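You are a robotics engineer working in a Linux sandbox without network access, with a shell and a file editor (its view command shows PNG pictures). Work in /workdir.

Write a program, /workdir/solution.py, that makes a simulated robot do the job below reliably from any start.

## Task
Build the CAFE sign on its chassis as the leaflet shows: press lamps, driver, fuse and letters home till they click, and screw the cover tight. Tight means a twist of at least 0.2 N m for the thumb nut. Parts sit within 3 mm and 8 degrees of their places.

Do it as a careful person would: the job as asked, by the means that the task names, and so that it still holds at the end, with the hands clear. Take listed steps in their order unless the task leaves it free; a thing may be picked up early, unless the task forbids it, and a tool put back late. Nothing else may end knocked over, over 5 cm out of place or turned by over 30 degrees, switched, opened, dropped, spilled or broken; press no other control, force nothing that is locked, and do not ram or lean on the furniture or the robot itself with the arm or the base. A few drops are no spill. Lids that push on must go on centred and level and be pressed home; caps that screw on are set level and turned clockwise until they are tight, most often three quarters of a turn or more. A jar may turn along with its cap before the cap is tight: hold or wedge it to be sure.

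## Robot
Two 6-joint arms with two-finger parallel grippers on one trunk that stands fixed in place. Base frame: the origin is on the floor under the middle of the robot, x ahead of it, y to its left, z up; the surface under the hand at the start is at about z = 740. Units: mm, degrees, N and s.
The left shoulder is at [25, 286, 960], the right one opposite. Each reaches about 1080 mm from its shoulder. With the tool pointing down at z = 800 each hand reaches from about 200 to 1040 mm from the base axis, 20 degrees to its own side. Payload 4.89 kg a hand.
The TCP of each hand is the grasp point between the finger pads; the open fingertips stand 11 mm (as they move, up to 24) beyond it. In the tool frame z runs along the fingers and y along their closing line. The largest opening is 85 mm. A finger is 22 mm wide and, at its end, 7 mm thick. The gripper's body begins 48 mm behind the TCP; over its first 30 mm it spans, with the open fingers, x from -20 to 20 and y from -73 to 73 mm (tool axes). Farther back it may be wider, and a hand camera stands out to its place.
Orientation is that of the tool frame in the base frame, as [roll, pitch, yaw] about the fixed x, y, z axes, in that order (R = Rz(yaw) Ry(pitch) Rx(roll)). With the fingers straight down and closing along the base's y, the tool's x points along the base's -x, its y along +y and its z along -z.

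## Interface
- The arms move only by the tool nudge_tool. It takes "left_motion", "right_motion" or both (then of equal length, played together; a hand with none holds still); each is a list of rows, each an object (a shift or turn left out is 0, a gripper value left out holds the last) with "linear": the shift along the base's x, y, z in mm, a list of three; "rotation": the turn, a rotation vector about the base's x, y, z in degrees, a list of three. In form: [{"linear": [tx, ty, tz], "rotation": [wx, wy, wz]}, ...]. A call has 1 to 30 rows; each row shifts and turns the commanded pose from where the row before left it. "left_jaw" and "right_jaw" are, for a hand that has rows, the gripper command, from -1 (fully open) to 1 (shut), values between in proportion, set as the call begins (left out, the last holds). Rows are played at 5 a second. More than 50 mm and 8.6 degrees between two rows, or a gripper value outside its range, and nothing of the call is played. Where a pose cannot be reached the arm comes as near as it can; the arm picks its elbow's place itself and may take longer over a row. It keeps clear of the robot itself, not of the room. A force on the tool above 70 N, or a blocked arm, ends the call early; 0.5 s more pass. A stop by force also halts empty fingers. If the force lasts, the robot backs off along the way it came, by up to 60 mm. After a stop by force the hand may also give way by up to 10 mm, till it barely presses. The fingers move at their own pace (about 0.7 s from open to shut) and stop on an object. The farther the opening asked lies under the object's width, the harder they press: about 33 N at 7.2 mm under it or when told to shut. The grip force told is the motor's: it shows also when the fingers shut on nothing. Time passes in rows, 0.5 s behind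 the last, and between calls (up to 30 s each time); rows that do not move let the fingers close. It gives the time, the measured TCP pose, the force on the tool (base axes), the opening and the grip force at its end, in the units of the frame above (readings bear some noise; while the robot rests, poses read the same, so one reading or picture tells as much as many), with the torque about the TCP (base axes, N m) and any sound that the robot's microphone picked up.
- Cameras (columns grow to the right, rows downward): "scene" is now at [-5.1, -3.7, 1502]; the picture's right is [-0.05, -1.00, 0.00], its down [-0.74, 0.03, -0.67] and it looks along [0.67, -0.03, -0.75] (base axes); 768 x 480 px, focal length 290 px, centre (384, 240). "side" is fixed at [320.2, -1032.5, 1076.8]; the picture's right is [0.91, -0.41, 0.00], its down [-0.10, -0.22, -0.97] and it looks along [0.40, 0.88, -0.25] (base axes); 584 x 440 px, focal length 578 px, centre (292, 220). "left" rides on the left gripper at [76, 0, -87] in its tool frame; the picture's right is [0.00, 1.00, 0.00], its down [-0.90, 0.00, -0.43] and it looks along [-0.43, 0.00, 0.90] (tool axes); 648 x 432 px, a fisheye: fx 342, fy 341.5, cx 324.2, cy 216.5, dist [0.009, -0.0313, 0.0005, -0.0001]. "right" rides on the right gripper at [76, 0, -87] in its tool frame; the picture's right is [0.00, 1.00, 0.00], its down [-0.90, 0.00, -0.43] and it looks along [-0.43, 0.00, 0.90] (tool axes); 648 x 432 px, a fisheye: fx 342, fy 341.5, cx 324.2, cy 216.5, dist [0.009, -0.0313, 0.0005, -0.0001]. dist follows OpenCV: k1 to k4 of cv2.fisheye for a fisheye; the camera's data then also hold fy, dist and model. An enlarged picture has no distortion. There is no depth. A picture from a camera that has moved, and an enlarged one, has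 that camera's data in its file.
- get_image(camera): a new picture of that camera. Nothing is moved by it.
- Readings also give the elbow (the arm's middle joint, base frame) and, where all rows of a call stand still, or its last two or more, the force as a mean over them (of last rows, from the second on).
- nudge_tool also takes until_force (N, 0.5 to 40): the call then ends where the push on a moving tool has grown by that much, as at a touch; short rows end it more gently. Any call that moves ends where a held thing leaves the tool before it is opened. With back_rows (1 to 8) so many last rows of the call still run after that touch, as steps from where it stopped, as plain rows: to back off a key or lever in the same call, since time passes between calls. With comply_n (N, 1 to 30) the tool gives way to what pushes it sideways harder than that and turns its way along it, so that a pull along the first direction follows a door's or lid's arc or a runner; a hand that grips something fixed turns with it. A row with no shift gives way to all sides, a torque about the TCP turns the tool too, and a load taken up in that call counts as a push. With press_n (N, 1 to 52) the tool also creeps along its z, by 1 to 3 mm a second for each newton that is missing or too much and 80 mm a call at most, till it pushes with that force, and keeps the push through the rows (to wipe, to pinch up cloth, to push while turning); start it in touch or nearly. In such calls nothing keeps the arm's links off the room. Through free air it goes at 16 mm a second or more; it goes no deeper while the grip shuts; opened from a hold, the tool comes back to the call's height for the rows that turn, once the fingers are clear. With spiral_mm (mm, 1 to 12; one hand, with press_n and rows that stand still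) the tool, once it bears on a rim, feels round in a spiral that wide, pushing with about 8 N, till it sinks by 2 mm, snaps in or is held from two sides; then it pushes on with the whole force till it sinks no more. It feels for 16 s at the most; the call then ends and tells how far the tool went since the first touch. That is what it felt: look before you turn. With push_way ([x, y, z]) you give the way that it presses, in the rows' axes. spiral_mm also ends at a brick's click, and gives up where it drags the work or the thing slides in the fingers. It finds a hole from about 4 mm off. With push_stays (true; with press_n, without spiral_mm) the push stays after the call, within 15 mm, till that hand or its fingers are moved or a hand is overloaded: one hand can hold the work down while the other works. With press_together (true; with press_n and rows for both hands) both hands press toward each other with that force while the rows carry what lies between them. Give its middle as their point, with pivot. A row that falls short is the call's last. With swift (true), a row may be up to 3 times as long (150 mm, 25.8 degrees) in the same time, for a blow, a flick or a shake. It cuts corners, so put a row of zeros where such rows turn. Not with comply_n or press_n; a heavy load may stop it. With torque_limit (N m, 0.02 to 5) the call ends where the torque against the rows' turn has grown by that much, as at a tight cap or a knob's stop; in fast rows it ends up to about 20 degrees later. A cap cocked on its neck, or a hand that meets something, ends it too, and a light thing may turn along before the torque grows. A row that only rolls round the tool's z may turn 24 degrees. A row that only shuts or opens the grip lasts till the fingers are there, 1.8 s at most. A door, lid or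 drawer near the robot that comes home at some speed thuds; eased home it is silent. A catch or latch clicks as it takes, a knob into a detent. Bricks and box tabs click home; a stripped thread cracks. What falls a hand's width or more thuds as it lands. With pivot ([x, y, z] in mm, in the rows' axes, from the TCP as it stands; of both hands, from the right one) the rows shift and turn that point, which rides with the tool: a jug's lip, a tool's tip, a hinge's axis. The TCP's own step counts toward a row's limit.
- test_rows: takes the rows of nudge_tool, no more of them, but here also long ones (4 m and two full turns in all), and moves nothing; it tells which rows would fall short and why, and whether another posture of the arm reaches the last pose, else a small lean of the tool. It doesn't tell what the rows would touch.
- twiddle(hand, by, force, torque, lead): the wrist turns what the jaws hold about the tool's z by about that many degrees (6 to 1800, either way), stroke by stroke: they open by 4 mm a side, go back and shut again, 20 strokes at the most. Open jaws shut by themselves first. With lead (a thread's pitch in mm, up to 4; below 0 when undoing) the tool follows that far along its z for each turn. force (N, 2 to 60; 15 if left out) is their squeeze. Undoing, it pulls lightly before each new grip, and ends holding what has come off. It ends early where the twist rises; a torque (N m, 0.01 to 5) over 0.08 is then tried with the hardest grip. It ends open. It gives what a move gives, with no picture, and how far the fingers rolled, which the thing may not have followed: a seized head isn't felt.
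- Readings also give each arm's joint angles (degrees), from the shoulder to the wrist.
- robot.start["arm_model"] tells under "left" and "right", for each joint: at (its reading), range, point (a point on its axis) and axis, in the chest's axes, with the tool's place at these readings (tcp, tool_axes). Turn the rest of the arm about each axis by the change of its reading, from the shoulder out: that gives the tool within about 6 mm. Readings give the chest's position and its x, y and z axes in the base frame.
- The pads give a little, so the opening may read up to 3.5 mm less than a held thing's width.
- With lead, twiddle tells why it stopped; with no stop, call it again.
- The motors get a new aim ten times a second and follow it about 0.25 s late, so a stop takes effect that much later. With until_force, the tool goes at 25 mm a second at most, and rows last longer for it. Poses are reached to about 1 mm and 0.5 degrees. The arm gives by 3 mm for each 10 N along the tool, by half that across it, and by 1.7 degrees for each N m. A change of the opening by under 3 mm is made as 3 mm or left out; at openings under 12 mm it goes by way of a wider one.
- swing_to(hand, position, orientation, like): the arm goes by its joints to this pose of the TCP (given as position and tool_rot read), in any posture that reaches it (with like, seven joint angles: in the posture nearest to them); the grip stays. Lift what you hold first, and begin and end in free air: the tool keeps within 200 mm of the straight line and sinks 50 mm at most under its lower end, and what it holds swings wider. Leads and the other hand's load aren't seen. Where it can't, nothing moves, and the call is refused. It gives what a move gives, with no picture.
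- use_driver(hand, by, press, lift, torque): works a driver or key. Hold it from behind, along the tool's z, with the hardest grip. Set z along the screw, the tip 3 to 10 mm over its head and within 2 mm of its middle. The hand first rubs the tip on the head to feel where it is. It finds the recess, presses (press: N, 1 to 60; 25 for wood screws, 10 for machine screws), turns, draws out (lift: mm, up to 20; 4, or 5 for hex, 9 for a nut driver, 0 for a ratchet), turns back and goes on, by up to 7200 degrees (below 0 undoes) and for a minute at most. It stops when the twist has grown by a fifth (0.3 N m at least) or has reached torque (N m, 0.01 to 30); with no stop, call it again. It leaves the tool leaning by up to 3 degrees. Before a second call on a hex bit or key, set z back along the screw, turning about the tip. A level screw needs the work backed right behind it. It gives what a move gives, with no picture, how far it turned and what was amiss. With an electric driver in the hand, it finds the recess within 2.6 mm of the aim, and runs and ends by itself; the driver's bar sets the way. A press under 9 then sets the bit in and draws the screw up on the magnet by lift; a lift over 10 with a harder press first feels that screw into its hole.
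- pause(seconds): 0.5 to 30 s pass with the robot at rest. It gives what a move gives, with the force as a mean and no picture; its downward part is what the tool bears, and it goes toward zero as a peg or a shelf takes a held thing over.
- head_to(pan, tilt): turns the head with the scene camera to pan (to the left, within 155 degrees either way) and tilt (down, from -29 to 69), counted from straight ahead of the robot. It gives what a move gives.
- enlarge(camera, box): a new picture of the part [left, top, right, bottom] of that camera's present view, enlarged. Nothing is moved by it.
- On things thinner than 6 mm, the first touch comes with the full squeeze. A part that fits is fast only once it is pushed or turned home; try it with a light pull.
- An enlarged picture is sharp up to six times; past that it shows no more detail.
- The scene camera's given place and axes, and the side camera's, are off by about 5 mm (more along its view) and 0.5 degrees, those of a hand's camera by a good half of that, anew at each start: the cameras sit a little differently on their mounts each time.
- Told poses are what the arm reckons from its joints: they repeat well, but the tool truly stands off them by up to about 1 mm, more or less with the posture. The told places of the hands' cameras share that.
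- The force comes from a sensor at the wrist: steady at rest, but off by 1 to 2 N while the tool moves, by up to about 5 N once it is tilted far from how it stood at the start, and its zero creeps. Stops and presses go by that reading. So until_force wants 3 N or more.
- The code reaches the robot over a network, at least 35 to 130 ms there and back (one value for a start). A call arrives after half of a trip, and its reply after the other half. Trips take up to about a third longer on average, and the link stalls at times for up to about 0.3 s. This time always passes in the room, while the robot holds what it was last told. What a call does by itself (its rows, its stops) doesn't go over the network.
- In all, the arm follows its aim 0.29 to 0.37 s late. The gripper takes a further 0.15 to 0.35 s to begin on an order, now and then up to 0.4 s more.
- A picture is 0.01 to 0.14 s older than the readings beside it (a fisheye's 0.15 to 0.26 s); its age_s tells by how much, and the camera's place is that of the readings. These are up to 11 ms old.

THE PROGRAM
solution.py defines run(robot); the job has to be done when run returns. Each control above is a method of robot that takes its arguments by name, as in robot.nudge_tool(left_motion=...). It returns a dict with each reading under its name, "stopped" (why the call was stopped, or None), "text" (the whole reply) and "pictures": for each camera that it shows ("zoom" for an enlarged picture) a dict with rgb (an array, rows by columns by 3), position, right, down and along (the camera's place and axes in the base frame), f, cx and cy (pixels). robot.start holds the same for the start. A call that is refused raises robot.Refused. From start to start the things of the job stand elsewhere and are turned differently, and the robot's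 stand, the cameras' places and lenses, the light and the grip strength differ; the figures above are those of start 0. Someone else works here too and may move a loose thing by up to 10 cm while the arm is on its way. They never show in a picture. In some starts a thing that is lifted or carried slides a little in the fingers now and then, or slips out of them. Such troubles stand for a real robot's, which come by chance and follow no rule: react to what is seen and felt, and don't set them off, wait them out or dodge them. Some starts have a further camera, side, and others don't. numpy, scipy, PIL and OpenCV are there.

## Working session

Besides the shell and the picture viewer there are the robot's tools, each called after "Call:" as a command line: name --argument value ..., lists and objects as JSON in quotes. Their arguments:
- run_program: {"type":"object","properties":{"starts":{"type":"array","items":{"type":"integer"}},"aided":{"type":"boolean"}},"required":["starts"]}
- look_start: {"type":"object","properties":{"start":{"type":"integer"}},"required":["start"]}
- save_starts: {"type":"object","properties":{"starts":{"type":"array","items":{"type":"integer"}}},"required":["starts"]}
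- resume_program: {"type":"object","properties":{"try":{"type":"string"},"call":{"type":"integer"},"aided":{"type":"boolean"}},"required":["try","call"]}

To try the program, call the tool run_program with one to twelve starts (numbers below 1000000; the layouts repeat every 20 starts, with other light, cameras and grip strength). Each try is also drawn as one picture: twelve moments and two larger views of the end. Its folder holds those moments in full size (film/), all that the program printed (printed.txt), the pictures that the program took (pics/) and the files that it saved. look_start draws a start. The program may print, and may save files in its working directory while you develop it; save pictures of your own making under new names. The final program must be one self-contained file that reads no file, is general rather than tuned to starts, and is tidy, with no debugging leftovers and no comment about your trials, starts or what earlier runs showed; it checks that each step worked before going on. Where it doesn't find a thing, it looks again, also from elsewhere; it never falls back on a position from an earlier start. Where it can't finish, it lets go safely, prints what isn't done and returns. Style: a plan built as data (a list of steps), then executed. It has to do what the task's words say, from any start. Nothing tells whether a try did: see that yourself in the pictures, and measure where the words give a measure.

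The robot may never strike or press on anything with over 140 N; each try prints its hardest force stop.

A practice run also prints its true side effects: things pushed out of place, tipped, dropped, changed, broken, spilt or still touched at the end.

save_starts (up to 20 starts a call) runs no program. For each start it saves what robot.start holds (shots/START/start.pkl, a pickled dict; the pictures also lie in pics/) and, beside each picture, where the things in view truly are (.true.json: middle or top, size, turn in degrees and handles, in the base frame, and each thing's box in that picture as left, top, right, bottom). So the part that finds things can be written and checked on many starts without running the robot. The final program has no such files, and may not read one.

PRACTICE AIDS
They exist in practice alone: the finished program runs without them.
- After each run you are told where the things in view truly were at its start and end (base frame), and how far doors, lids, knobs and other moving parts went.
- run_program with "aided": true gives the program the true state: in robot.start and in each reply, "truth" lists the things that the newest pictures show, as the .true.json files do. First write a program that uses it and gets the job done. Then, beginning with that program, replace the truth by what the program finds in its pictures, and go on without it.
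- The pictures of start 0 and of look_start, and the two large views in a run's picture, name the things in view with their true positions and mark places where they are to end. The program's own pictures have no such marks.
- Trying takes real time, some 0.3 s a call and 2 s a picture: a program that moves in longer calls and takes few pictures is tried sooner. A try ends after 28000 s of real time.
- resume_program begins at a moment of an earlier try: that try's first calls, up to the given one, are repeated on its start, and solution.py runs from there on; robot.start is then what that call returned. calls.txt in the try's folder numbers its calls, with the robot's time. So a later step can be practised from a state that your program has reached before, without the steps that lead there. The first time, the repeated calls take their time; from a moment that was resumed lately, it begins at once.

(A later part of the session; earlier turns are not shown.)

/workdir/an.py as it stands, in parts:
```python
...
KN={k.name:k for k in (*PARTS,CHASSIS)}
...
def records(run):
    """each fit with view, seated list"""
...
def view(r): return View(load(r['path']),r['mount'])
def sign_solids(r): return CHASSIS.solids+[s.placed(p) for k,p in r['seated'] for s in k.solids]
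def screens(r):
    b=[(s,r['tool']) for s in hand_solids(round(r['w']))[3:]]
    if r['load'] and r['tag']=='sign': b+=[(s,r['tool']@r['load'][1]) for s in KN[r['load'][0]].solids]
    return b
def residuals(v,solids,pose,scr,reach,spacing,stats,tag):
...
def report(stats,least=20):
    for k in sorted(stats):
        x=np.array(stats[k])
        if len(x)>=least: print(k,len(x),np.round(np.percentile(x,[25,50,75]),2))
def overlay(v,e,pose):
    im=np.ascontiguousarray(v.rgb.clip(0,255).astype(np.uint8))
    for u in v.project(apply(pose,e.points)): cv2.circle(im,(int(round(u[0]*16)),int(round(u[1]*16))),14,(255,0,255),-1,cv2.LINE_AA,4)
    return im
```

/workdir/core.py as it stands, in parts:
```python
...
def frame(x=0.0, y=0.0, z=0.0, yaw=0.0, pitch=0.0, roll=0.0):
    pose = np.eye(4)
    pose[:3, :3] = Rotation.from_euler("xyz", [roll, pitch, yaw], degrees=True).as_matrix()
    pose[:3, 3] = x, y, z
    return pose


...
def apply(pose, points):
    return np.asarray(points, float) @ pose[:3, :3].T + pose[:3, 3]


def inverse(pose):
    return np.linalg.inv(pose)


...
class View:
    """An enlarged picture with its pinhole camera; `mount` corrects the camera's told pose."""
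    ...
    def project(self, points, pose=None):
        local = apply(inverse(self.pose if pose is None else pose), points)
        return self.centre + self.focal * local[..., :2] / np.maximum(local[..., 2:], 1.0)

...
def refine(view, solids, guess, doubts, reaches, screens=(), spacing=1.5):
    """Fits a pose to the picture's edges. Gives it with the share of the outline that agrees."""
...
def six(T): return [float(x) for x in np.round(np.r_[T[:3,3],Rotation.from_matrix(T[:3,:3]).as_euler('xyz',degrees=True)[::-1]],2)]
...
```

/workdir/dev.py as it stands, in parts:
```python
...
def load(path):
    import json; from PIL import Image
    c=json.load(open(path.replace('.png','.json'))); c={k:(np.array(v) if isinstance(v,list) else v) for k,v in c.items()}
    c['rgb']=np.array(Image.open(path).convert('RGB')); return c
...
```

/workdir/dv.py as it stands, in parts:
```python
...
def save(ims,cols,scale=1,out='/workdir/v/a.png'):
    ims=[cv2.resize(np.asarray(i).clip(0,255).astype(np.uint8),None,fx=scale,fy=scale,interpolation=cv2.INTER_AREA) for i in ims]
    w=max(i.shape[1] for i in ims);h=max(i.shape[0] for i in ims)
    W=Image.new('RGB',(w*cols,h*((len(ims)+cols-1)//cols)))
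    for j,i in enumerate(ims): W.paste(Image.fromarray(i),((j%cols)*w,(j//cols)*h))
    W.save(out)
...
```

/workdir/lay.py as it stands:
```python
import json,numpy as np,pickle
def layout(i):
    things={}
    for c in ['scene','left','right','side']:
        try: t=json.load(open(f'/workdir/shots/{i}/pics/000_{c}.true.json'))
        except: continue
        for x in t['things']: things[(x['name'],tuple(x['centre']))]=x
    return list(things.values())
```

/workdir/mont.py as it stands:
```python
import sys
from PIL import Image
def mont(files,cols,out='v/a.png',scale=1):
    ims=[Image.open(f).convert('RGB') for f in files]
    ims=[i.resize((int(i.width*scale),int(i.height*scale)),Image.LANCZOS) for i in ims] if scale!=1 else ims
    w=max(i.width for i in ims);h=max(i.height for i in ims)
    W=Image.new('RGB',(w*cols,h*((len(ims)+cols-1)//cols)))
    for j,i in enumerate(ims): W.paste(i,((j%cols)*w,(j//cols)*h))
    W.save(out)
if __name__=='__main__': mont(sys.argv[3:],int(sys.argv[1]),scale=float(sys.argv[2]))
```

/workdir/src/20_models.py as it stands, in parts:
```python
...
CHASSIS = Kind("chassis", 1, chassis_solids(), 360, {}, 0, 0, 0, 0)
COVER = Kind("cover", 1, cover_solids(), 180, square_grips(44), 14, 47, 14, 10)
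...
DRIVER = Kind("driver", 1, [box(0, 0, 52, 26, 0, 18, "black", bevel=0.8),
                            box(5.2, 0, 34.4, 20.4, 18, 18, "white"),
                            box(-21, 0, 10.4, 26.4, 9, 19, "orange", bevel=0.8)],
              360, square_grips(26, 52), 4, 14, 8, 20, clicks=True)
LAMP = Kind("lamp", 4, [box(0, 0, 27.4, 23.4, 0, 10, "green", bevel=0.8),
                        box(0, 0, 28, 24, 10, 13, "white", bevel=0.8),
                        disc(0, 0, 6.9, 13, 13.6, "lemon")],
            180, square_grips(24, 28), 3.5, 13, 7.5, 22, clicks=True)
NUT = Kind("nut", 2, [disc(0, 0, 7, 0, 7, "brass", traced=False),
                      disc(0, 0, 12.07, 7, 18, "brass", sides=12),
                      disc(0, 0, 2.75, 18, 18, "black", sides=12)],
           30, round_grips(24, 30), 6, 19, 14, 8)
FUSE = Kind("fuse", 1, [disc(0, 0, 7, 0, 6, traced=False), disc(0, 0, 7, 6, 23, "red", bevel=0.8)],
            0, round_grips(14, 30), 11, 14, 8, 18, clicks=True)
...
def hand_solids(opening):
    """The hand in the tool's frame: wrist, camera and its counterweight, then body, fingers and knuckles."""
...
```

```bash
cd /workdir && cat > t8.py <<'E'
from an import *
stats=collections.defaultdict(list); P=[]
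for s in CHASSIS.solids[8:]:
    if s.colour=='white': s.traced=True
for run in ('013_start101','013_start103','013_start105'):
    R=[r for r in records(run) if r['tag']=='sign' and len(r['seated'])<=6]
    for r in R:
        v=view(r); S=sign_solids(r)
        pose,q=refine(v,CHASSIS.solids[:1],r['pose'],[4,4,1.2,1.5,.3,.3],(2.5,1.2,.8),screens(r)+[(s,r['pose']) for s in S[1:] if s.z1>s.z0],2.0)
        residuals(v,S,pose,screens(r),1.5,1.0,stats,'sign'); P.append([*six(pose)[[2,4,5]],q])
g=collections.defaultdict(list)
for k,x in stats.items():
    if 8<=k[1]<20: g[(('pad','clip-','clip+')[(k[1]-8)%3],)+k[3:]]+=x
    elif k[1]<8: g[(str(k[1]),)+k[3:]]+=x
report(g,60); print(np.round(np.mean(P,0),2),np.round(np.std(P,0),2))
E
python3 t8.py
cat > t10.py <<'E'
from an import *
stats=collections.defaultdict(list); Q=collections.defaultdict(list); ims={}
for run in ('013_start101','013_start103','013_start105'):
    for r in records(run):
        if r['tag'].startswith('free'):
            k=KN[r['tag'][5:]]; v=view(r); scr=screens(r)+[(s,r['sign']) for s in CHASSIS.solids[1:] if s.z1>s.z0+5]
            nm=k.name.split()[0]
            pose,q=refine(v,k.solids,r['pose'],[2,2,.5,2 if k.period else .001,.2,.2],(1.5,.8,.6),scr,1.0)
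            e=residuals(v,k.solids,pose,scr,1.2,1.0,stats,nm); ims.setdefault(nm,overlay(v,e,pose))
            rel=inverse(r['sign'])@pose; Q[nm].append([*(rel[:3,3]-r['seat'][:3,3]),q])
report(stats,25)
for k,x in Q.items(): print(k,len(x),np.round(np.mean(x,0),2),np.round(np.std(x,0),2))
save(list(ims.values()),4,.6)
E
python3 t10.py
```

```text
('0', 'low', '+x') 3128 [-0.06 -0.02  0.04]
('0', 'low', '-x') 2176 [-0.04 -0.01  0.02]
('0', 'mid', '+x') 523 [0.17 0.35 0.64]
('0', 'mid', '-x') 640 [-0.01  0.13  0.27]
('0', 'top', '+x') 4319 [-0.14 -0.01  0.03]
('0', 'top', '+y') 19654 [-0.33 -0.01  0.01]
('0', 'top', '-x') 2210 [-0.25 -0.01  0.03]
('0', 'top', '-y') 15686 [-0.02 -0.    0.02]
('1', 'mid', 'r') 796 [-0.59 -0.3  -0.02]
('1', 'top', 'r') 1050 [0.09 0.43 0.81]
('2', 'flat', '+x') 593 [0.09 0.24 0.53]
('2', 'flat', '-x') 773 [-0.08  0.16  0.36]
('3', 'flat', '+y') 1331 [-0.36 -0.19 -0.04]
('3', 'flat', '-y') 1649 [0.53 0.62 0.66]
('5', 'flat', '+x') 1073 [-0.25  0.04  0.24]
('5', 'flat', '-x') 964 [0.07 0.18 0.75]
('6', 'flat', '+y') 1903 [-0.55 -0.34 -0.13]
('6', 'flat', '-y') 1220 [0.7  0.77 0.83]
('clip+', 'mid', '+y') 162 [-0.75 -0.45 -0.23]
('clip+', 'mid', '-x') 94 [0.16 0.4  0.59]
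('clip+', 'mid', '-y') 294 [-0.35  0.2   0.64]
('clip+', 'top', '+x') 613 [-0.19  0.02  0.2 ]
('clip+', 'top', '+y') 124 [-0.44 -0.27 -0.11]
('clip+', 'top', '-y') 61 [0.02 0.17 0.33]
('clip-', 'mid', '+y') 153 [-0.59 -0.31 -0.18]
('clip-', 'mid', '-x') 416 [-0.16  0.19  0.49]
('clip-', 'mid', '-y') 95 [0.   0.24 0.5 ]
('clip-', 'top', '+y') 256 [-0.39 -0.22 -0.07]
('clip-', 'top', '-x') 824 [-0.27 -0.06  0.13]
('clip-', 'top', '-y') 157 [-0.02  0.19  0.33]
('pad', 'mid', '+y') 450 [-0.88 -0.43 -0.04]
('pad', 'mid', '-x') 214 [-1.01 -0.62 -0.3 ]
('pad', 'mid', '-y') 232 [-0.77 -0.31  0.2 ]
('pad', 'top', '+x') 3331 [-0.23  0.06  0.24]
('pad', 'top', '+y') 8204 [-0.09 -0.02  0.04]
('pad', 'top', '-x') 3536 [-0.25 -0.03  0.15]
('pad', 'top', '-y') 4920 [-0.01  0.08  0.18]
[740.1    0.06  -0.25   0.98] [0.47 0.23 0.22 0.04]
('collar', 0, 'black', 'low', '+x') 46 [0.82 0.86 0.92]
('collar', 0, 'black', 'low', '-x') 352 [0.   0.03 0.05]
('collar', 0, 'black', 'mid', '+y') 378 [-0.04 -0.02 -0.01]
('collar', 0, 'black', 'mid', '-x') 286 [-0.06 -0.05 -0.04]
('collar', 0, 'black', 'mid', '-y') 378 [-0.05 -0.04 -0.02]
('collar', 0, 'black', 'top', '+x') 256 [-0.03 -0.01  0.05]
('collar', 0, 'black', 'top', '+y') 40 [0.03 0.03 0.04]
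('collar', 0, 'black', 'top', '-x') 285 [0.01 0.03 0.05]
('collar', 0, 'black', 'top', '-y') 55 [0.   0.03 0.05]
('collar', 1, 'black', 'low', '+y') 378 [-0.62  0.3   0.89]
('collar', 1, 'black', 'low', '-y') 52 [0.   0.03 0.11]
('collar', 1, 'black', 'mid', '+x') 69 [-0.04 -0.03 -0.01]
('collar', 1, 'black', 'mid', '-y') 26 [0.29 0.44 0.67]
('collar', 1, 'black', 'top', '+x') 60 [-0.01  0.03  0.05]
('collar', 1, 'black', 'top', '+y') 36 [-0.05 -0.03 -0.01]
('collar', 1, 'black', 'top', '-y') 566 [0.01 0.02 0.04]
('collar', 2, 'black', 'low', '-x') 330 [-0.79  0.14  0.8 ]
('collar', 2, 'black', 'mid', '+x') 219 [-0.04 -0.01  0.01]
('collar', 2, 'black', 'top', '+x') 443 [-0.01  0.01  0.03]
('collar', 2, 'black', 'top', '+y') 40 [-0.04 -0.01  0.  ]
('collar', 3, 'black', 'low', '+y') 120 [0.04 0.06 0.08]
('collar', 3, 'black', 'low', '-y') 199 [0.12 0.26 0.75]
('collar', 3, 'black', 'top', '+y') 330 [-0.    0.02  0.03]
('collar', 3, 'black', 'top', '-y') 136 [-0.04 -0.    0.03]
('cover', 0, 'slate', 'low', '+x') 44 [0.05 0.06 0.07]
('cover', 0, 'slate', 'mid', '+y') 42 [-0.15 -0.1  -0.08]
('cover', 0, 'slate', 'mid', '-y') 55 [-0.14 -0.06 -0.02]
('cover', 0, 'slate', 'top', '+y') 233 [-0.03 -0.01  0.01]
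('cover', 0, 'slate', 'top', '-x') 70 [-0.03 -0.02 -0.01]
('cover', 0, 'slate', 'top', '-y') 181 [-0.04 -0.01  0.01]
('cover', 1, 'black', 'flat', '+x') 52 [-0.02 -0.01  0.01]
('cover', 1, 'black', 'flat', '-x') 52 [0.18 0.19 0.21]
('cover', 2, 'black', 'flat', '+x') 52 [0.04 0.05 0.06]
('cover', 2, 'black', 'flat', '-x') 52 [0.14 0.16 0.17]
('cover', 3, 'black', 'flat', '+x') 52 [0.07 0.1  0.11]
('cover', 3, 'black', 'flat', '-x') 52 [0.12 0.13 0.14]
('cover', 4, 'black', 'flat', '+x') 52 [0.06 0.08 0.11]
('cover', 4, 'black', 'flat', '-x') 52 [0.06 0.09 0.11]
('cover', 5, 'black', 'flat', '+x') 52 [0.05 0.08 0.12]
('cover', 5, 'black', 'flat', '-x') 52 [0.07 0.08 0.09]
('cover', 6, 'black', 'flat', '+x') 52 [0.07 0.12 0.19]
('cover', 6, 'black', 'flat', '-x') 52 [0.03 0.04 0.05]
('cover', 7, 'black', 'flat', '+x') 52 [0.11 0.14 0.15]
('cover', 7, 'black', 'flat', '-x') 52 [-0.    0.    0.01]
('driver', 0, 'black', 'low', '+x') 48 [0.24 0.29 0.45]
('driver', 0, 'black', 'mid', '+y') 46 [-0.12  0.32  0.69]
('driver', 0, 'black', 'mid', '-y') 48 [0.27 0.52 0.83]
('driver', 0, 'black', 'top', '+y') 147 [0.02 0.04 0.14]
('driver', 0, 'black', 'top', '-x') 45 [0.23 0.59 0.73]
('driver', 0, 'black', 'top', '-y') 150 [0.01 0.03 0.05]
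('driver', 1, 'white', 'flat', '+x') 60 [-0.05  0.    0.31]
('driver', 1, 'white', 'flat', '+y') 102 [-0.08 -0.07 -0.03]
('driver', 1, 'white', 'flat', '-x') 60 [-0.18 -0.    0.25]
('driver', 1, 'white', 'flat', '-y') 102 [-0.12 -0.07 -0.06]
('driver', 2, 'orange', 'top', '-x') 48 [-0.45 -0.21 -0.03]
('fuse', 1, 'red', 'mid', 'r') 90 [-0.07 -0.05 -0.03]
('fuse', 1, 'red', 'top', 'r') 39 [-0.25 -0.08 -0.03]
('lamp', 0, 'green', 'low', '-x') 89 [0.15 0.22 0.3 ]
('lamp', 0, 'green', 'mid', '+y') 79 [-0.09 -0.04 -0.01]
('lamp', 0, 'green', 'mid', '-y') 80 [-0.05 -0.02  0.01]
('lamp', 1, 'white', 'low', '-x') 124 [0.04 0.07 0.15]
('lamp', 1, 'white', 'top', '+x') 240 [0.08 0.24 0.87]
('lamp', 1, 'white', 'top', '+y') 337 [-0.01  0.01  0.03]
('lamp', 1, 'white', 'top', '-x') 72 [-0.23 -0.16  0.09]
('lamp', 1, 'white', 'top', '-y') 346 [-0.03  0.01  0.03]
('lamp', 2, 'lemon', 'top', 'r') 148 [-0.03  0.03  0.08]
('letter', 1, 'blue', 'low', '+x') 52 [-0.01  0.01  0.02]
('letter', 1, 'blue', 'low', '-x') 104 [-0.    0.01  0.02]
('letter', 1, 'blue', 'mid', '+y') 30 [-0.18 -0.1  -0.07]
('letter', 1, 'blue', 'mid', '-y') 30 [0.   0.01 0.04]
('letter', 1, 'blue', 'top', '+x') 104 [-0.01  0.    0.01]
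('letter', 1, 'blue', 'top', '+y') 156 [-0.    0.    0.02]
('letter', 1, 'blue', 'top', '-x') 52 [-0.01  0.    0.02]
('letter', 1, 'blue', 'top', '-y') 156 [-0.02 -0.    0.01]
('letter', 1, 'green', 'low', '-x') 141 [-0.02 -0.01 -0.  ]
('letter', 1, 'green', 'mid', '+y') 30 [-0.05 -0.03 -0.02]
('letter', 1, 'green', 'mid', '-y') 30 [-0.02 -0.01  0.  ]
('letter', 1, 'green', 'top', '+x') 156 [-0.05 -0.02 -0.  ]
('letter', 1, 'green', 'top', '+y') 156 [-0.01  0.02  0.06]
('letter', 1, 'green', 'top', '-y') 156 [-0.01  0.01  0.04]
('letter', 1, 'red', 'low', '+x') 52 [-0.    0.    0.01]
('letter', 1, 'red', 'low', '-x') 52 [-0.    0.    0.01]
('letter', 1, 'red', 'low', '-y') 52 [0.   0.01 0.01]
('letter', 1, 'red', 'top', '+x') 104 [-0.01  0.01  0.02]
('letter', 1, 'red', 'top', '+y') 156 [-0.01 -0.    0.01]
('letter', 1, 'red', 'top', '-x') 104 [-0.01 -0.    0.01]
('letter', 1, 'red', 'top', '-y') 104 [-0.01  0.    0.01]
('letter', 1, 'yellow', 'low', '+x') 104 [-0.01  0.    0.01]
('letter', 1, 'yellow', 'low', '-x') 52 [-0.01 -0.    0.01]
('letter', 1, 'yellow', 'mid', '+y') 30 [0.02 0.03 0.05]
('letter', 1, 'yellow', 'mid', '-y') 30 [-0.03 -0.02 -0.  ]
('letter', 1, 'yellow', 'top', '+x') 52 [-0.    0.    0.01]
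('letter', 1, 'yellow', 'top', '+y') 156 [-0.01 -0.01 -0.  ]
('letter', 1, 'yellow', 'top', '-x') 104 [-0.01  0.01  0.02]
('letter', 1, 'yellow', 'top', '-y') 156 [-0.    0.    0.01]
('nut', 1, 'brass', 'low', 'r') 127 [-0.21 -0.08  0.04]
('nut', 1, 'brass', 'mid', 'r') 85 [-0.31 -0.01  0.12]
('nut', 1, 'brass', 'top', 'r') 150 [-0.1   0.01  0.11]
('nut', 2, 'black', 'flat', 'r') 48 [-0.17 -0.07  0.11]
lamp 12 [ 0.29 -0.16  0.92  0.68] [0.66 0.35 0.37 0.08]
driver 3 [ 0.27 -0.7  -0.28  0.84] [0.3  0.1  0.67 0.02]
fuse 3 [ 0.08 -0.73 -0.14  0.95] [0.42 0.13 0.08 0.06]
collar 12 [ 0.24 -0.67 -0.16  0.74] [0.22 0.14 0.56 0.06]
letter 12 [ 0.03 -0.87 -0.26  0.99] [0.34 0.18 0.56 0.02]
cover 2 [-0.2  -0.41 -1.55  0.87] [0.75 0.01 0.4  0.08]
nut 4 [-0.24 -1.25 -0.46  0.91] [0.4  2.06 0.27 0.01]
```

View /workdir/v/a.png

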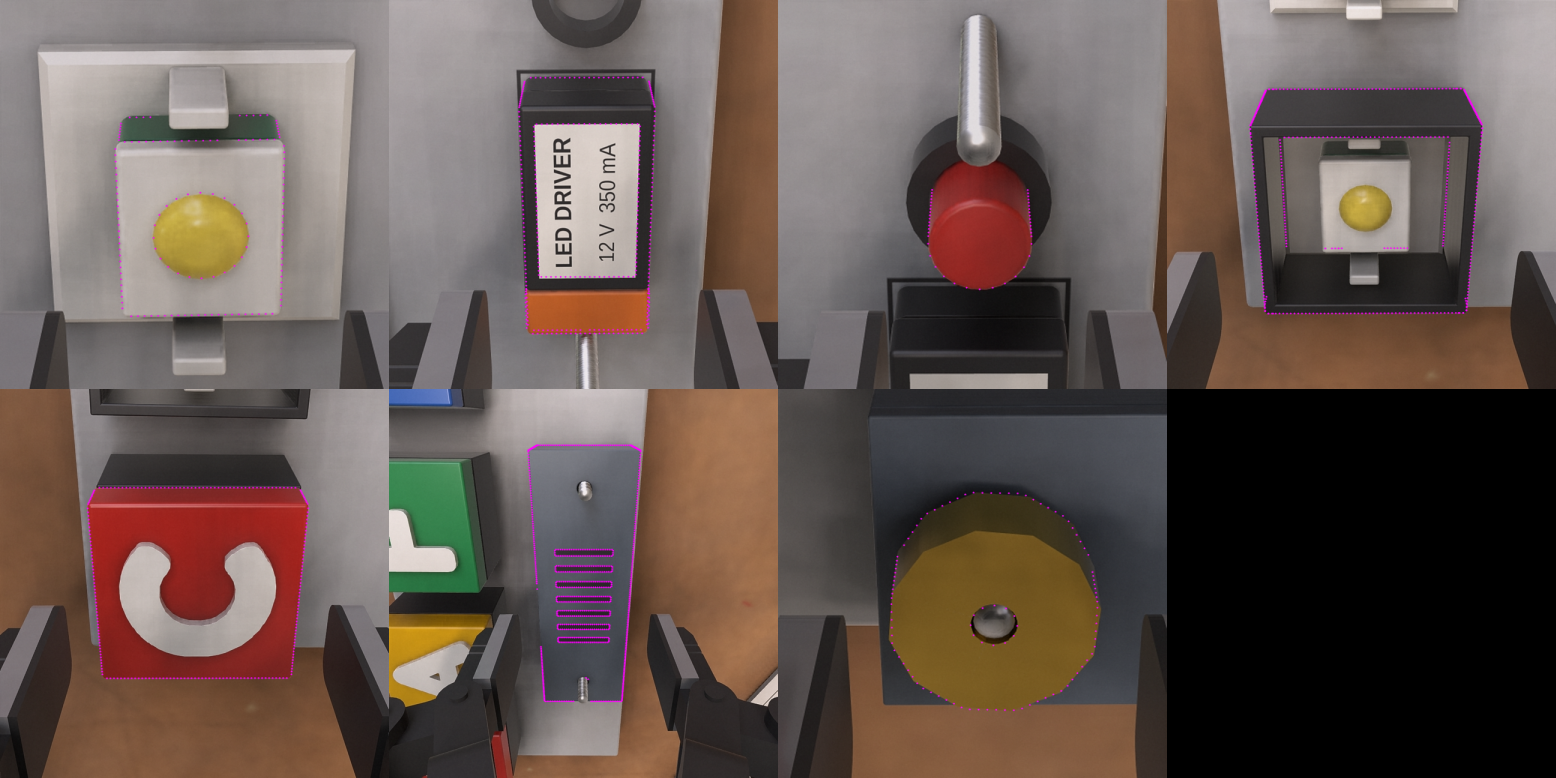

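```bash
cd /workdir && cat > t10.py <<'E'
from an import *
Q=collections.defaultdict(list)
for run in ('013_start101','013_start103','013_start105'):
    for r in records(run):
        if r['tag']=='sign': s=r
        if r['tag'].startswith('free'):
            S=sign_solids(s); sign,q=refine(view(s),CHASSIS.solids[:1],s['pose'],[4,4,1.2,1.5,.3,.3],(2.5,1.2,.8),screens(s)+[(x,s['pose']) for x in S[1:] if x.z1>x.z0],2.0)
            k=KN[r['tag'][5:]]; v=view(r); scr=screens(r)+[(x,r['sign']) for x in CHASSIS.solids[1:] if x.z1>x.z0+5]
            nm=k.name.split()[0]
            pose,q=refine(v,k.solids,r['pose'],[2,2,.5,2 if k.period else .001,.2,.2],(1.5,.8,.6),scr,1.0)
            rel=inverse(sign)@pose; d=rel[:3,3]-r['seat'][:3,3]; Q[nm].append([*d,*(inverse(r['tool'])[:3,:3]@sign[:3,:3]@d)[:2],q])
for k,x in Q.items(): print(k,len(x),np.round(np.median(x,0),2),np.round(np.std(x,0),2))
E
python3 t10.py
cat > touches.py <<'E'
import re,sys,ast,numpy as np,collections
from scipy.spatial.transform import Rotation
dv=float(sys.argv[1]); out=collections.defaultdict(list)
for run in sys.argv[2:]:
    for l in open(f'runs/{run}/log.txt'):
        m=re.search(r'\] (\w+).* route (\w+) (\d+) (-?\d+) \[.*\] True (\[.*\])',l)
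        if m: name=m[1]; yaw=ast.literal_eval(m[5])[3]; turn=int(m[3]); n=0
        m=re.search(r'touched at (\[.*\])',l)
        if m: t=ast.literal_eval(m[1]); n+=1
        m=re.search(r'pushed to (\[.*\]) (\w+)',l)
        if m:
            p=ast.literal_eval(m[1]); R=Rotation.from_euler('z',yaw,degrees=True).as_matrix()[:2,:2]
            c=R@t[:2]-[0,dv]; out[name].append((run[-4:],n,np.round(c,1).tolist(),round((turn+yaw)%360),t[2],p[2],m[2][0]))
for k,v in out.items():
    print(k,len(v),'first-try',sum(1 for i,x in enumerate(v) if x[1]==1 and (i+1==len(v) or v[i+1][1]==1)),'of',sum(x[1]==1 for x in v))
    if k in ('lamp','driver','fuse','cover','nut'): print('  ',' | '.join(f'{x[0]} {x[2]} {x[3]} {x[4]:.1f}>{x[5]:.1f}{x[6]}' for x in v))
    else: print('  ',' | '.join(f'{x[4]:.1f}>{x[5]:.1f}{x[6]}' for x in v))
E
python3 touches.py 1 012_start10{1,2,3,5} 013_start10{1,2,3,5}
```

```text
lamp 12 [ 0.49 -0.07  0.89  0.64  0.16  0.71] [0.67 0.34 0.46 0.36 0.33 0.08]
driver 3 [-0.47 -0.46 -0.34 -0.69  0.46  0.83] [0.61 0.1  0.57 0.11 0.5  0.02]
fuse 3 [ 0.31 -0.32 -0.43  0.26  0.11  0.98] [0.27 0.19 0.19 0.54 0.37 0.06]
collar 12 [ 0.35 -0.39 -0.1   0.05  0.12  0.76] [0.28 0.25 0.63 0.43 0.48 0.06]
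letter 12 [ 0.02 -0.37  0.19  0.01 -0.17  1.  ] [0.43 0.29 0.66 0.42 0.46 0.02]
cover 2 [-0.5  -0.09 -0.95 -0.36 -0.    0.87] [0.36 0.   0.21 0.5  0.09 0.08]
nut 4 [-0.52 -1.11 -0.14  2.42 -0.    0.91] [0.54 2.25 0.46 1.07 0.41 0.01]
lamp 36 first-try 8 of 18
   t101 [0.2, -1.7] 180 10.7>10.7F | t101 [-0.4, -1.0] 180 9.8>9.7F | t101 [0.2, -1.8] 180 10.5>10.4F | t102 [-0.8, -0.5] 0 8.5>7.6F | t102 [-1.1, -0.9] 0 8.2>0.3T | t103 [-1.1, -0.3] 0 7.9>0.6T | t105 [-0.6, -1.0] 0 7.7>7.6F | t105 [-1.0, -1.1] 0 7.9>0.1T | t101 [0.3, -1.1] 180 8.2>8.0F | t101 [0.4, -0.8] 180 9.6>1.6T | t101 [-0.4, -0.6] 180 10.4>9.5F | t101 [0.5, -1.4] 180 9.5>1.8T | t101 [-0.3, -1.2] 180 9.1>8.1F | t101 [0.2, -0.4] 180 7.4>1.0T | t101 [0.7, -1.0] 180 8.7>8.7F | t101 [-0.0, -1.1] 180 8.2>8.2F | t101 [-0.5, -1.1] 180 8.9>8.9F | t102 [0.1, -0.8] 0 9.4>9.3F | t102 [0.5, -1.1] 0 8.5>8.5F | t102 [0.4, -1.6] 0 9.7>9.6F | t103 [-0.5, -0.5] 0 9.6>1.5T | t103 [-0.3, -1.1] 0 7.5>0.9T | t103 [0.9, -0.7] 180 8.7>1.9T | t103 [0.2, -0.7] 180 8.4>8.4F | t103 [-0.3, -1.0] 180 9.4>8.2F | t103 [-0.1, -1.4] 180 10.0>8.8F | t103 [0.3, -1.5] 180 9.0>8.8F | t103 [0.2, -0.7] 180 9.2>9.1F | t103 [0.2, -1.0] 180 8.4>8.4F | t103 [-0.5, -1.4] 180 9.1>8.4F | t103 [-0.1, -1.5] 180 10.0>9.5F | t103 [0.4, -1.5] 180 8.6>8.7F | t105 [-1.3, -0.4] 0 8.3>0.5T | t105 [0.6, -0.8] 180 9.3>1.4T | t105 [-0.1, -1.3] 180 8.6>0.8T | t105 [1.1, -1.1] 180 8.1>0.1T
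driver 6 first-try 1 of 3
   t101 [0.2, -1.1] 180 6.8>6.8F | t101 [-0.4, -0.7] 180 1.9>0.5T | t103 [-0.1, -1.1] 0 5.9>5.9F | t103 [-0.0, -1.1] 0 6.4>6.3F | t103 [0.1, -0.8] 0 7.5>7.5F | t105 [-0.2, -0.5] 180 0.8>-0.5T
fuse 4 first-try 2 of 3
   t101 [-0.0, -1.0] 180 8.4>8.3F | t101 [-0.7, -0.6] 180 8.4>-1.0T | t103 [1.2, -0.3] 180 7.5>-0.8T | t105 [-0.7, -1.0] 0 7.8>-1.3T
collar 14 first-try 10 of 12
   5.8>5.4F | 5.1>1.2F | 0.5>0.3F | 0.2>0.2F | 4.1>4.0F | 4.2>1.1F | 3.6>-0.1F | 0.5>0.3F | 0.8>0.6F | 0.2>0.0F | 2.4>-0.2F | 0.3>0.3F | 1.3>1.0F | 0.8>0.8F
letter 12 first-try 12 of 12
   1.5>0.0T | 1.2>-0.1T | 2.9>1.0T | 2.8>1.0T | 1.1>-0.3T | 2.2>0.8T | 1.2>-0.1T | 1.2>-0.1T | 1.6>-0.1T | 1.5>1.3F | 1.7>0.3T | 1.9>0.5T
cover 2 first-try 2 of 2
   t101 [-0.1, -0.9] 180 -0.3>-0.4F | t103 [0.1, -0.8] 0 0.7>0.7F
nut 8 first-try 2 of 4
   t101 [-0.4, -0.2] 270 12.8>4.6F | t101 [-0.3, -1.1] 270 1.7>1.6F | t103 [0.1, -0.8] 120 13.1>13.1F | t103 [-0.3, -1.6] 120 12.2>12.2F | t103 [-0.1, -0.6] 120 12.5>12.4F | t103 [-0.5, -0.7] 90 13.5>13.4F | t103 [0.5, -0.7] 90 12.7>12.7F | t103 [-0.5, -1.6] 90 13.5>13.5F
```

```bash
cd /workdir && cat > t11.py <<'E'
from an import *
D=[]
for run in ('013_start101','013_start103','013_start105'):
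    prev=None
    for r in records(run):
        if r['tag']=='sign': s=r; continue
        free=r['tag'].startswith('free'); k=KN[r['tag'][5:] if free else r['tag']]
        if k not in (LAMP,DRIVER,NUT,FUSE,COVER): continue
        S=sign_solids(s)
        try: sign,q=refine(view(s),CHASSIS.solids[:1],s['pose'],[4,4,1.2,1.5,.3,.3],(2.5,1.2,.8),screens(s)+[(x,s['pose']) for x in S[1:] if x.z1>x.z0],2.0)
        except Trouble: continue
        r['sign']=sign; r['run']=run; r['free']=free; r['kind']=k.name; r['first']=r['n']==s['n']; r['seated']=None
        if free and prev is not None and k is not NUT: prev['at_seat']=r['seat']
        prev=r; D.append(r)
pickle.dump(D,open('parts.pkl','wb'))
E
python3 t11.py
cat > t12.py <<'E'
from an import *
D=pickle.load(open('parts.pkl','rb'))
for r in D:
    if r['kind']=='nut' and not r['first']:
        v=view(r); scr=[(s,r['tool']) for s in hand_solids(round(r['w'])+4)[3:]]
        p,q=refine(v,NUT.solids,r['pose'],[5,5,5,5,.1,.1],(2,1,.6,.6),scr,1.0)
        print(r['run'],r['free'],np.round((inverse(r['sign'])@p)[:3,3],2),np.round((inverse(r['tool'])@p)[:3,3],2),np.round((inverse(r['tool'])@r['pose'])[:3,3],2),round(q,2),r['w'])
stats=collections.defaultdict(list)
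for r in D:
    if r['kind'] in('lamp',) and (r['free'] or 'at_seat' in r):
        k=KN[r['kind']]; seat=r['seat'] if r['free'] else r['at_seat']; v=view(r); pose=r['sign']@seat
        if (inverse(pose)@r['tool'])[0,0]>0: pose=pose@frame(yaw=180)
        scr=[(s,r['tool']) for s in hand_solids(round(r['w'])+4)[3:]]+[(x,r['sign']) for x in CHASSIS.solids[1:] if x.z1>x.z0+5]
        residuals(v,k.solids,pose,scr,2,1.0,stats,(r['kind'],r['free']))
report(stats)
E
python3 t12.py; ls runs/009_start0/pics/*zoom.png | tail -4;
```

```text
013_start101 False [-52.74 -44.19  75.41] [ 0.39 -1.26 30.51] [ 0.57 -1.24 30.28] 0.86 25.5
013_start101 True [-52.4  -39.89  50.27] [ 1.28 -0.48 49.56] [ 1.1  -0.46 49.74] 0.93 32.3
013_start101 False [ 50.71 -40.54  74.76] [ 0.23 -1.02 31.47] [-0.12 -0.97 31.95] 0.83 25.3
013_start101 True [ 51.33 -39.52  50.75] [ 1.19 -1.   48.93] [ 1.06 -1.04 49.04] 0.93 32.3
013_start103 False [-54.15 -39.45  74.36] [-0.07  1.18 31.85] [ 0.75  1.26 30.53] 0.86 25.9
013_start103 False [-52.04 -41.14  69.88] [-0.05  0.99 31.33] [ 0.5   1.05 30.64] 0.86 25.9
013_start103 False [-53.08 -42.54  70.67] [-0.42  0.96 31.78] [ 0.32  1.02 30.83] 0.86 25.9
013_start103 True [-51.76 -44.14  49.18] [ 4.27  0.86 49.38] [ 4.36  0.85 49.  ] 0.93 32.4
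013_start103 False [ 51.57 -41.08  75.02] [ 0.36  1.1  30.71] [ 1.11  1.18 29.73] 0.85 25.9
013_start103 False [ 51.35 -40.77  70.83] [ 0.28  0.75 30.77] [ 0.93  0.88 29.91] 0.86 25.9
013_start103 False [ 52.45 -40.91  71.77] [ 0.2   0.68 31.07] [ 0.86  0.77 30.14] 0.83 25.9
013_start103 True [ 50.81 -44.15  49.48] [ 3.85  0.66 49.32] [ 3.76  0.66 49.13] 0.92 32.4
(('lamp', False), 0, 'green', 'low', '-x') 96 [-0.09 -0.04  0.71]
(('lamp', False), 0, 'green', 'mid', '+y') 84 [-0.07  0.04  0.22]
(('lamp', False), 0, 'green', 'mid', '-y') 84 [-0.16 -0.04  0.15]
(('lamp', False), 0, 'green', 'top', '+y') 69 [0.5  0.88 1.53]
(('lamp', False), 0, 'green', 'top', '-y') 121 [0.06 0.27 1.13]
(('lamp', False), 1, 'white', 'low', '-x') 112 [-0.15 -0.07  0.62]
(('lamp', False), 1, 'white', 'top', '+x') 221 [0.02 0.72 0.82]
(('lamp', False), 1, 'white', 'top', '+y') 232 [-0.37  0.03  0.44]
(('lamp', False), 1, 'white', 'top', '-x') 55 [-0.65 -0.55  0.12]
(('lamp', False), 1, 'white', 'top', '-y') 295 [-0.52 -0.06  0.59]
(('lamp', False), 2, 'lemon', 'top', 'r') 146 [-0.04  0.2   0.58]
(('lamp', True), 0, 'green', 'low', '-x') 95 [0.26 0.45 0.69]
(('lamp', True), 0, 'green', 'mid', '+y') 72 [-0.22  0.17  0.25]
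(('lamp', True), 0, 'green', 'mid', '-y') 74 [-0.21 -0.03  0.33]
(('lamp', True), 1, 'white', 'low', '-x') 129 [0.19 0.43 0.65]
(('lamp', True), 1, 'white', 'top', '+x') 256 [0.13 0.66 0.91]
(('lamp', True), 1, 'white', 'top', '+y') 335 [-0.24  0.21  0.34]
(('lamp', True), 1, 'white', 'top', '-x') 55 [-0.19 -0.04  0.15]
(('lamp', True), 1, 'white', 'top', '-y') 345 [-0.27 -0.08  0.23]
(('lamp', True), 2, 'lemon', 'top', 'r') 146 [-0.26 -0.08  0.21]
runs/009_start0/pics/031_zoom.png
runs/009_start0/pics/032_zoom.png
runs/009_start0/pics/033_zoom.png
runs/009_start0/pics/034_zoom.png
```

```bash
cd /workdir && ls runs/009_start0/pics/*zoom.png | tail -6 | xargs python3 mont.py 3 0.7; cp v/a.png v/b.png; ls runs/004_start0/pics/*zoom.png | wc -l;  ls runs/004_start0/pics/*zoom.png | xargs python3 mont.py 7 0.3
```

```text
16
```

View /workdir/v/b.png

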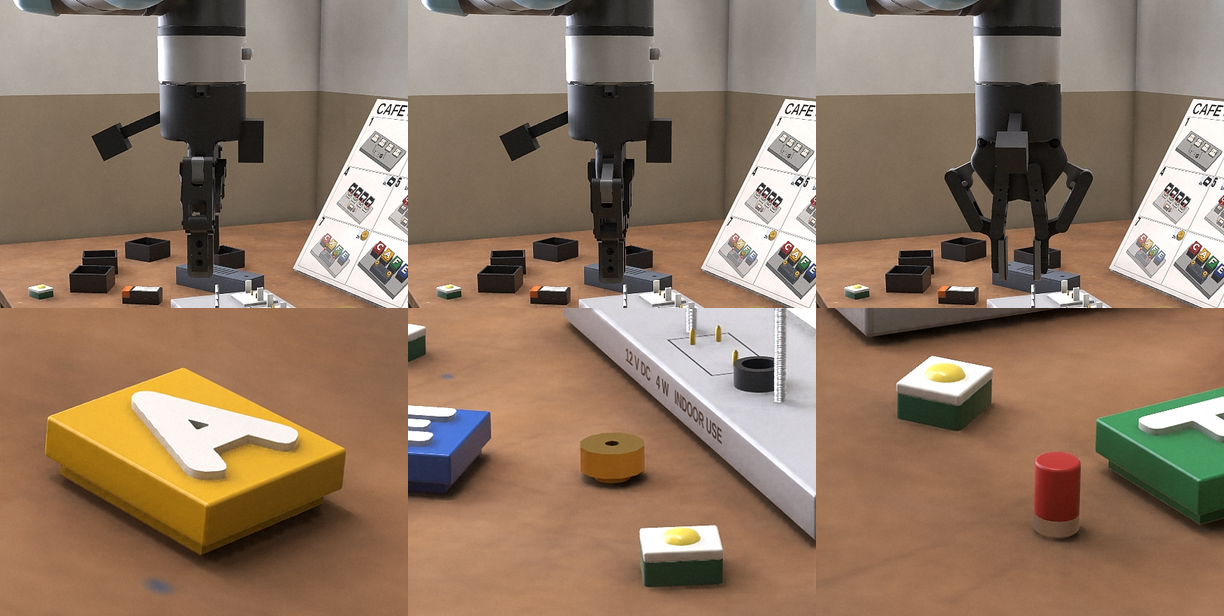

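```bash
cd /workdir && python3 - <<'E'
from dv import *
c=load('runs/009_start0/pics/033_zoom.png'); print(c['f'],c['position'],c['along'],c['rgb'].shape)
im=c['rgb']
a=cv2.resize(im[165:275,230:360],None,fx=5,fy=5,interpolation=cv2.INTER_CUBIC); b=cv2.resize(im[295:405,325:455],None,fx=5,fy=5,interpolation=cv2.INTER_CUBIC)
save([a,b],2)
v=View(c)
for P in ([627,-172,745],[618,-274,745]):
    d=np.array(P)-v.eye; z=apply(inverse(v.pose),P)[2]; print(v.project(P),'px/mm x5',5*v.focal/z,'elev',np.degrees(np.arcsin(-d[2]/np.linalg.norm(d))))
E
```

```text
3513.9 [  320.2 -1032.5  1076.8] [ 0.3967  0.8843 -0.2462] (440, 584, 3)
[289.71374821 233.69141722] px/mm x5 18.21904661842658 elev 19.960804249198794
[396.70762823 368.05374811] px/mm x5 20.181443636642868 elev 22.155335444433465
```

View /workdir/v/a.png

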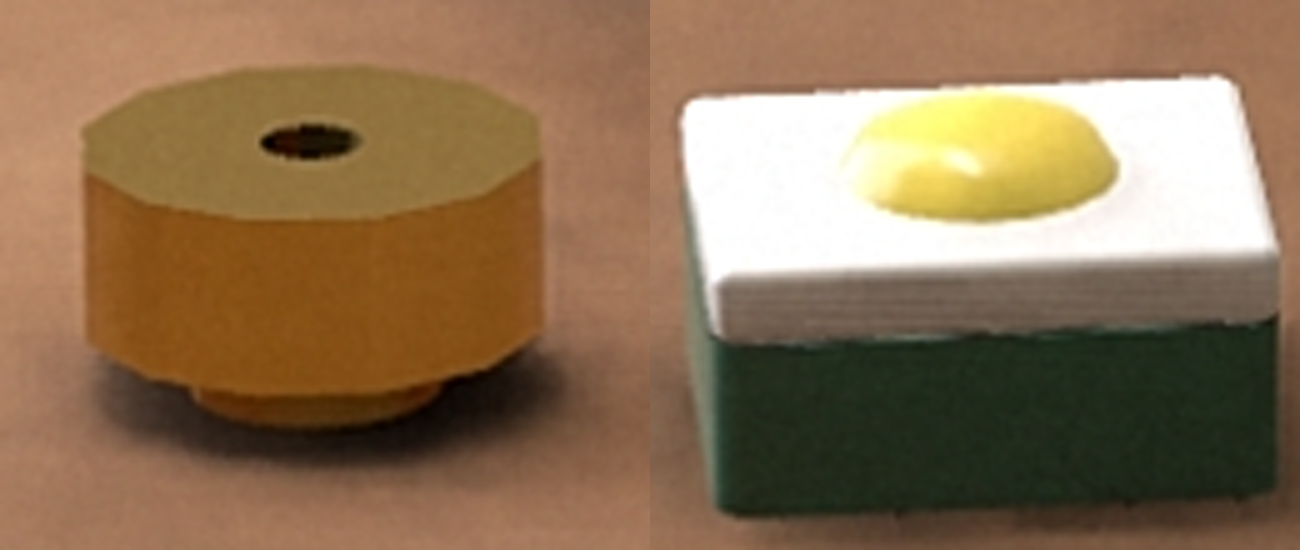

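```bash
cd /workdir && grep -A3 "spiral\|al_mm" runs/013_start10*/log.txt | grep "al_mm\|fit sign" | sed 's/runs.013_start//; s/ [0-9]*r\] *//' | cut -c1-330 | head -24
```

```text
101/log.txt:[154 221s. l 2 [0.0, 0.0, 0.0] {'ess_n': 22, 'al_mm': 3} -> [749.5, 32.5, 794.6] [179.8, 0.1, 116.8] F [0.2, -0.3, 2.7] T [0.05, 0.04, -0.01] w 24.0 stopped in row 2 (left hand): it sank and bears again, or is held from {'the left tool went since the first touch': [-1.9, 1.4, -7.2], 'heard': 'snap'}
101/log.txt-[155 221sfit sign # 48 [-0.22, 0.18, -0.16, 0.08, 0.02, -0.14] q 0.92 [824.31, -51.53, 739.84, 116.25, 0.02, -0.14]
102/log.txt:[58 101s. l 2 [0.0, 0.0, 0.0] {'ess_n': 22, 'al_mm': 3} -> [820.1, 5.6, 793.5] [179.9, -0.6, 90.3] F [0.2, -0.5, 4.7] T [-0.03, 0.02, -0.02] w 23.8 stopped in row 2 (left hand): it sank and bears again, or is held from {'the left tool went since the first touch': [1.2, 2.0, -7.3], 'heard': 'snap'}
102/log.txt-[59 101sfit sign # 17 [0.58, -0.21, 0.65, -0.04, -0.03, -0.03] q 0.95 [787.35, -103.43, 740.65, -90.42, -0.03, -0.03]
103/log.txt:[147 229s. r 2 [0.0, 0.0, 0.0] {'ess_n': 22, 'al_mm': 3} -> [853.1, -105.0, 800.1] [-179.8, -3.2, -83.7] F [3.1, -1.5, 8.7] T [-0.06, -0.17, 0.01] w 24.0  {'the right tool went since the first touch': [-4.1, -8.6, -0.5]}
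103/log.txt:[155 244s. r 2 [0.0, 0.0, 0.0] {'ess_n': 22, 'al_mm': 3} -> [850.4, -101.0, 800.0] [-179.8, -3.4, -83.8] F [1.9, -2.5, 6.2] T [-0.12, -0.15, 0.0] w 24.0  {'the right tool went since the first touch': [-6.7, -5.4, -0.5]}
103/log.txt:[165 263s. r 2 [0.0, 0.0, 0.0] {'ess_n': 22, 'al_mm': 3} -> [852.9, -98.0, 799.6] [180.0, -3.8, -83.5] F [0.4, -4.1, 9.3] T [-0.16, -0.1, -0.02] w 24.0  {'the right tool went since the first touch': [-5.9, -3.7, -0.5]}
103/log.txt:[174 280s. r 2 [0.0, 0.0, 0.0] {'ess_n': 22, 'al_mm': 3} -> [853.3, -99.2, 799.6] [-179.7, -3.8, -83.0] F [1.8, -5.0, 9.2] T [-0.08, 0.0, -0.01] w 24.0  {'the right tool went since the first touch': [-5.7, -5.1, -0.4]}
103/log.txt:[218 348s. r 2 [0.0, 0.0, 0.0] {'ess_n': 22, 'al_mm': 3} -> [861.0, -95.7, 792.4] [180.0, -2.8, -83.0] F [-0.3, 1.2, 4.9] T [-0.04, -0.01, 0.02] w 24.0 stopped in row 2 (right hand): it sank and bears again, or is held fro {'the right tool went since the first touch': [2.3, -2.9, -7.2], 'heard': 'snap'}
103/log.txt-[219 348sfit sign # 59 [-1.7, 0.31, 0.02, 0.18, 0.23, -0.08] q 0.83 [814.9, 8.97, 740.02, -82.34, 0.23, -0.08]
103/log.txt:[254 398s. l 2 [0.0, 0.0, 0.0] {'ess_n': 20, 'al_mm': 3} -> [774.4, 16.3, 789.5] [179.9, 0.0, 96.8] F [1.3, -0.8, 1.9] T [0.08, 0.09, 0.02] w 25.9 stopped in row 2 (left hand): it sank and bears again, or is held from {'the left tool went since the first touch': [0.7, -0.6, -6.9], 'heard': 'snap'}
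103/log.txt-[255 398sfit sign # 71 [-0.64, -0.27, 0.19, -0.18, 0.09, -0.5] q 0.57 [817.68, 6.44, 740.19, -83.06, 0.09, -0.5]
103/log.txt:[572 812s. r 2 [0.0, 0.0, 0.0] {'ess_n': 8, 'al_mm': 3} -> [767.3, 50.5, 824.4] [179.6, 0.0, -142.4] F [-0.4, 0.8, 2.1] T [-0.04, -0.11, 0.06] w 25.7 stopped in row 2 (right hand): it sank and bears again, or is held fro {'the right tool went since the first touch': [-1.9, -1.7, -9.3]}
103/log.txt:[610 1023s. r 2 [0.0, 0.0, 0.0] {'ess_n': 8, 'al_mm': 3} -> [778.3, -51.1, 824.0] [179.9, 0.3, -172.6] F [-0.5, 0.1, 1.3] T [-0.02, -0.18, 0.02] w 25.9 stopped in row 2 (right hand): it sank and bears again, or is held fro {'the right tool went since the first touch': [-2.6, -0.7, -9.3]}
```

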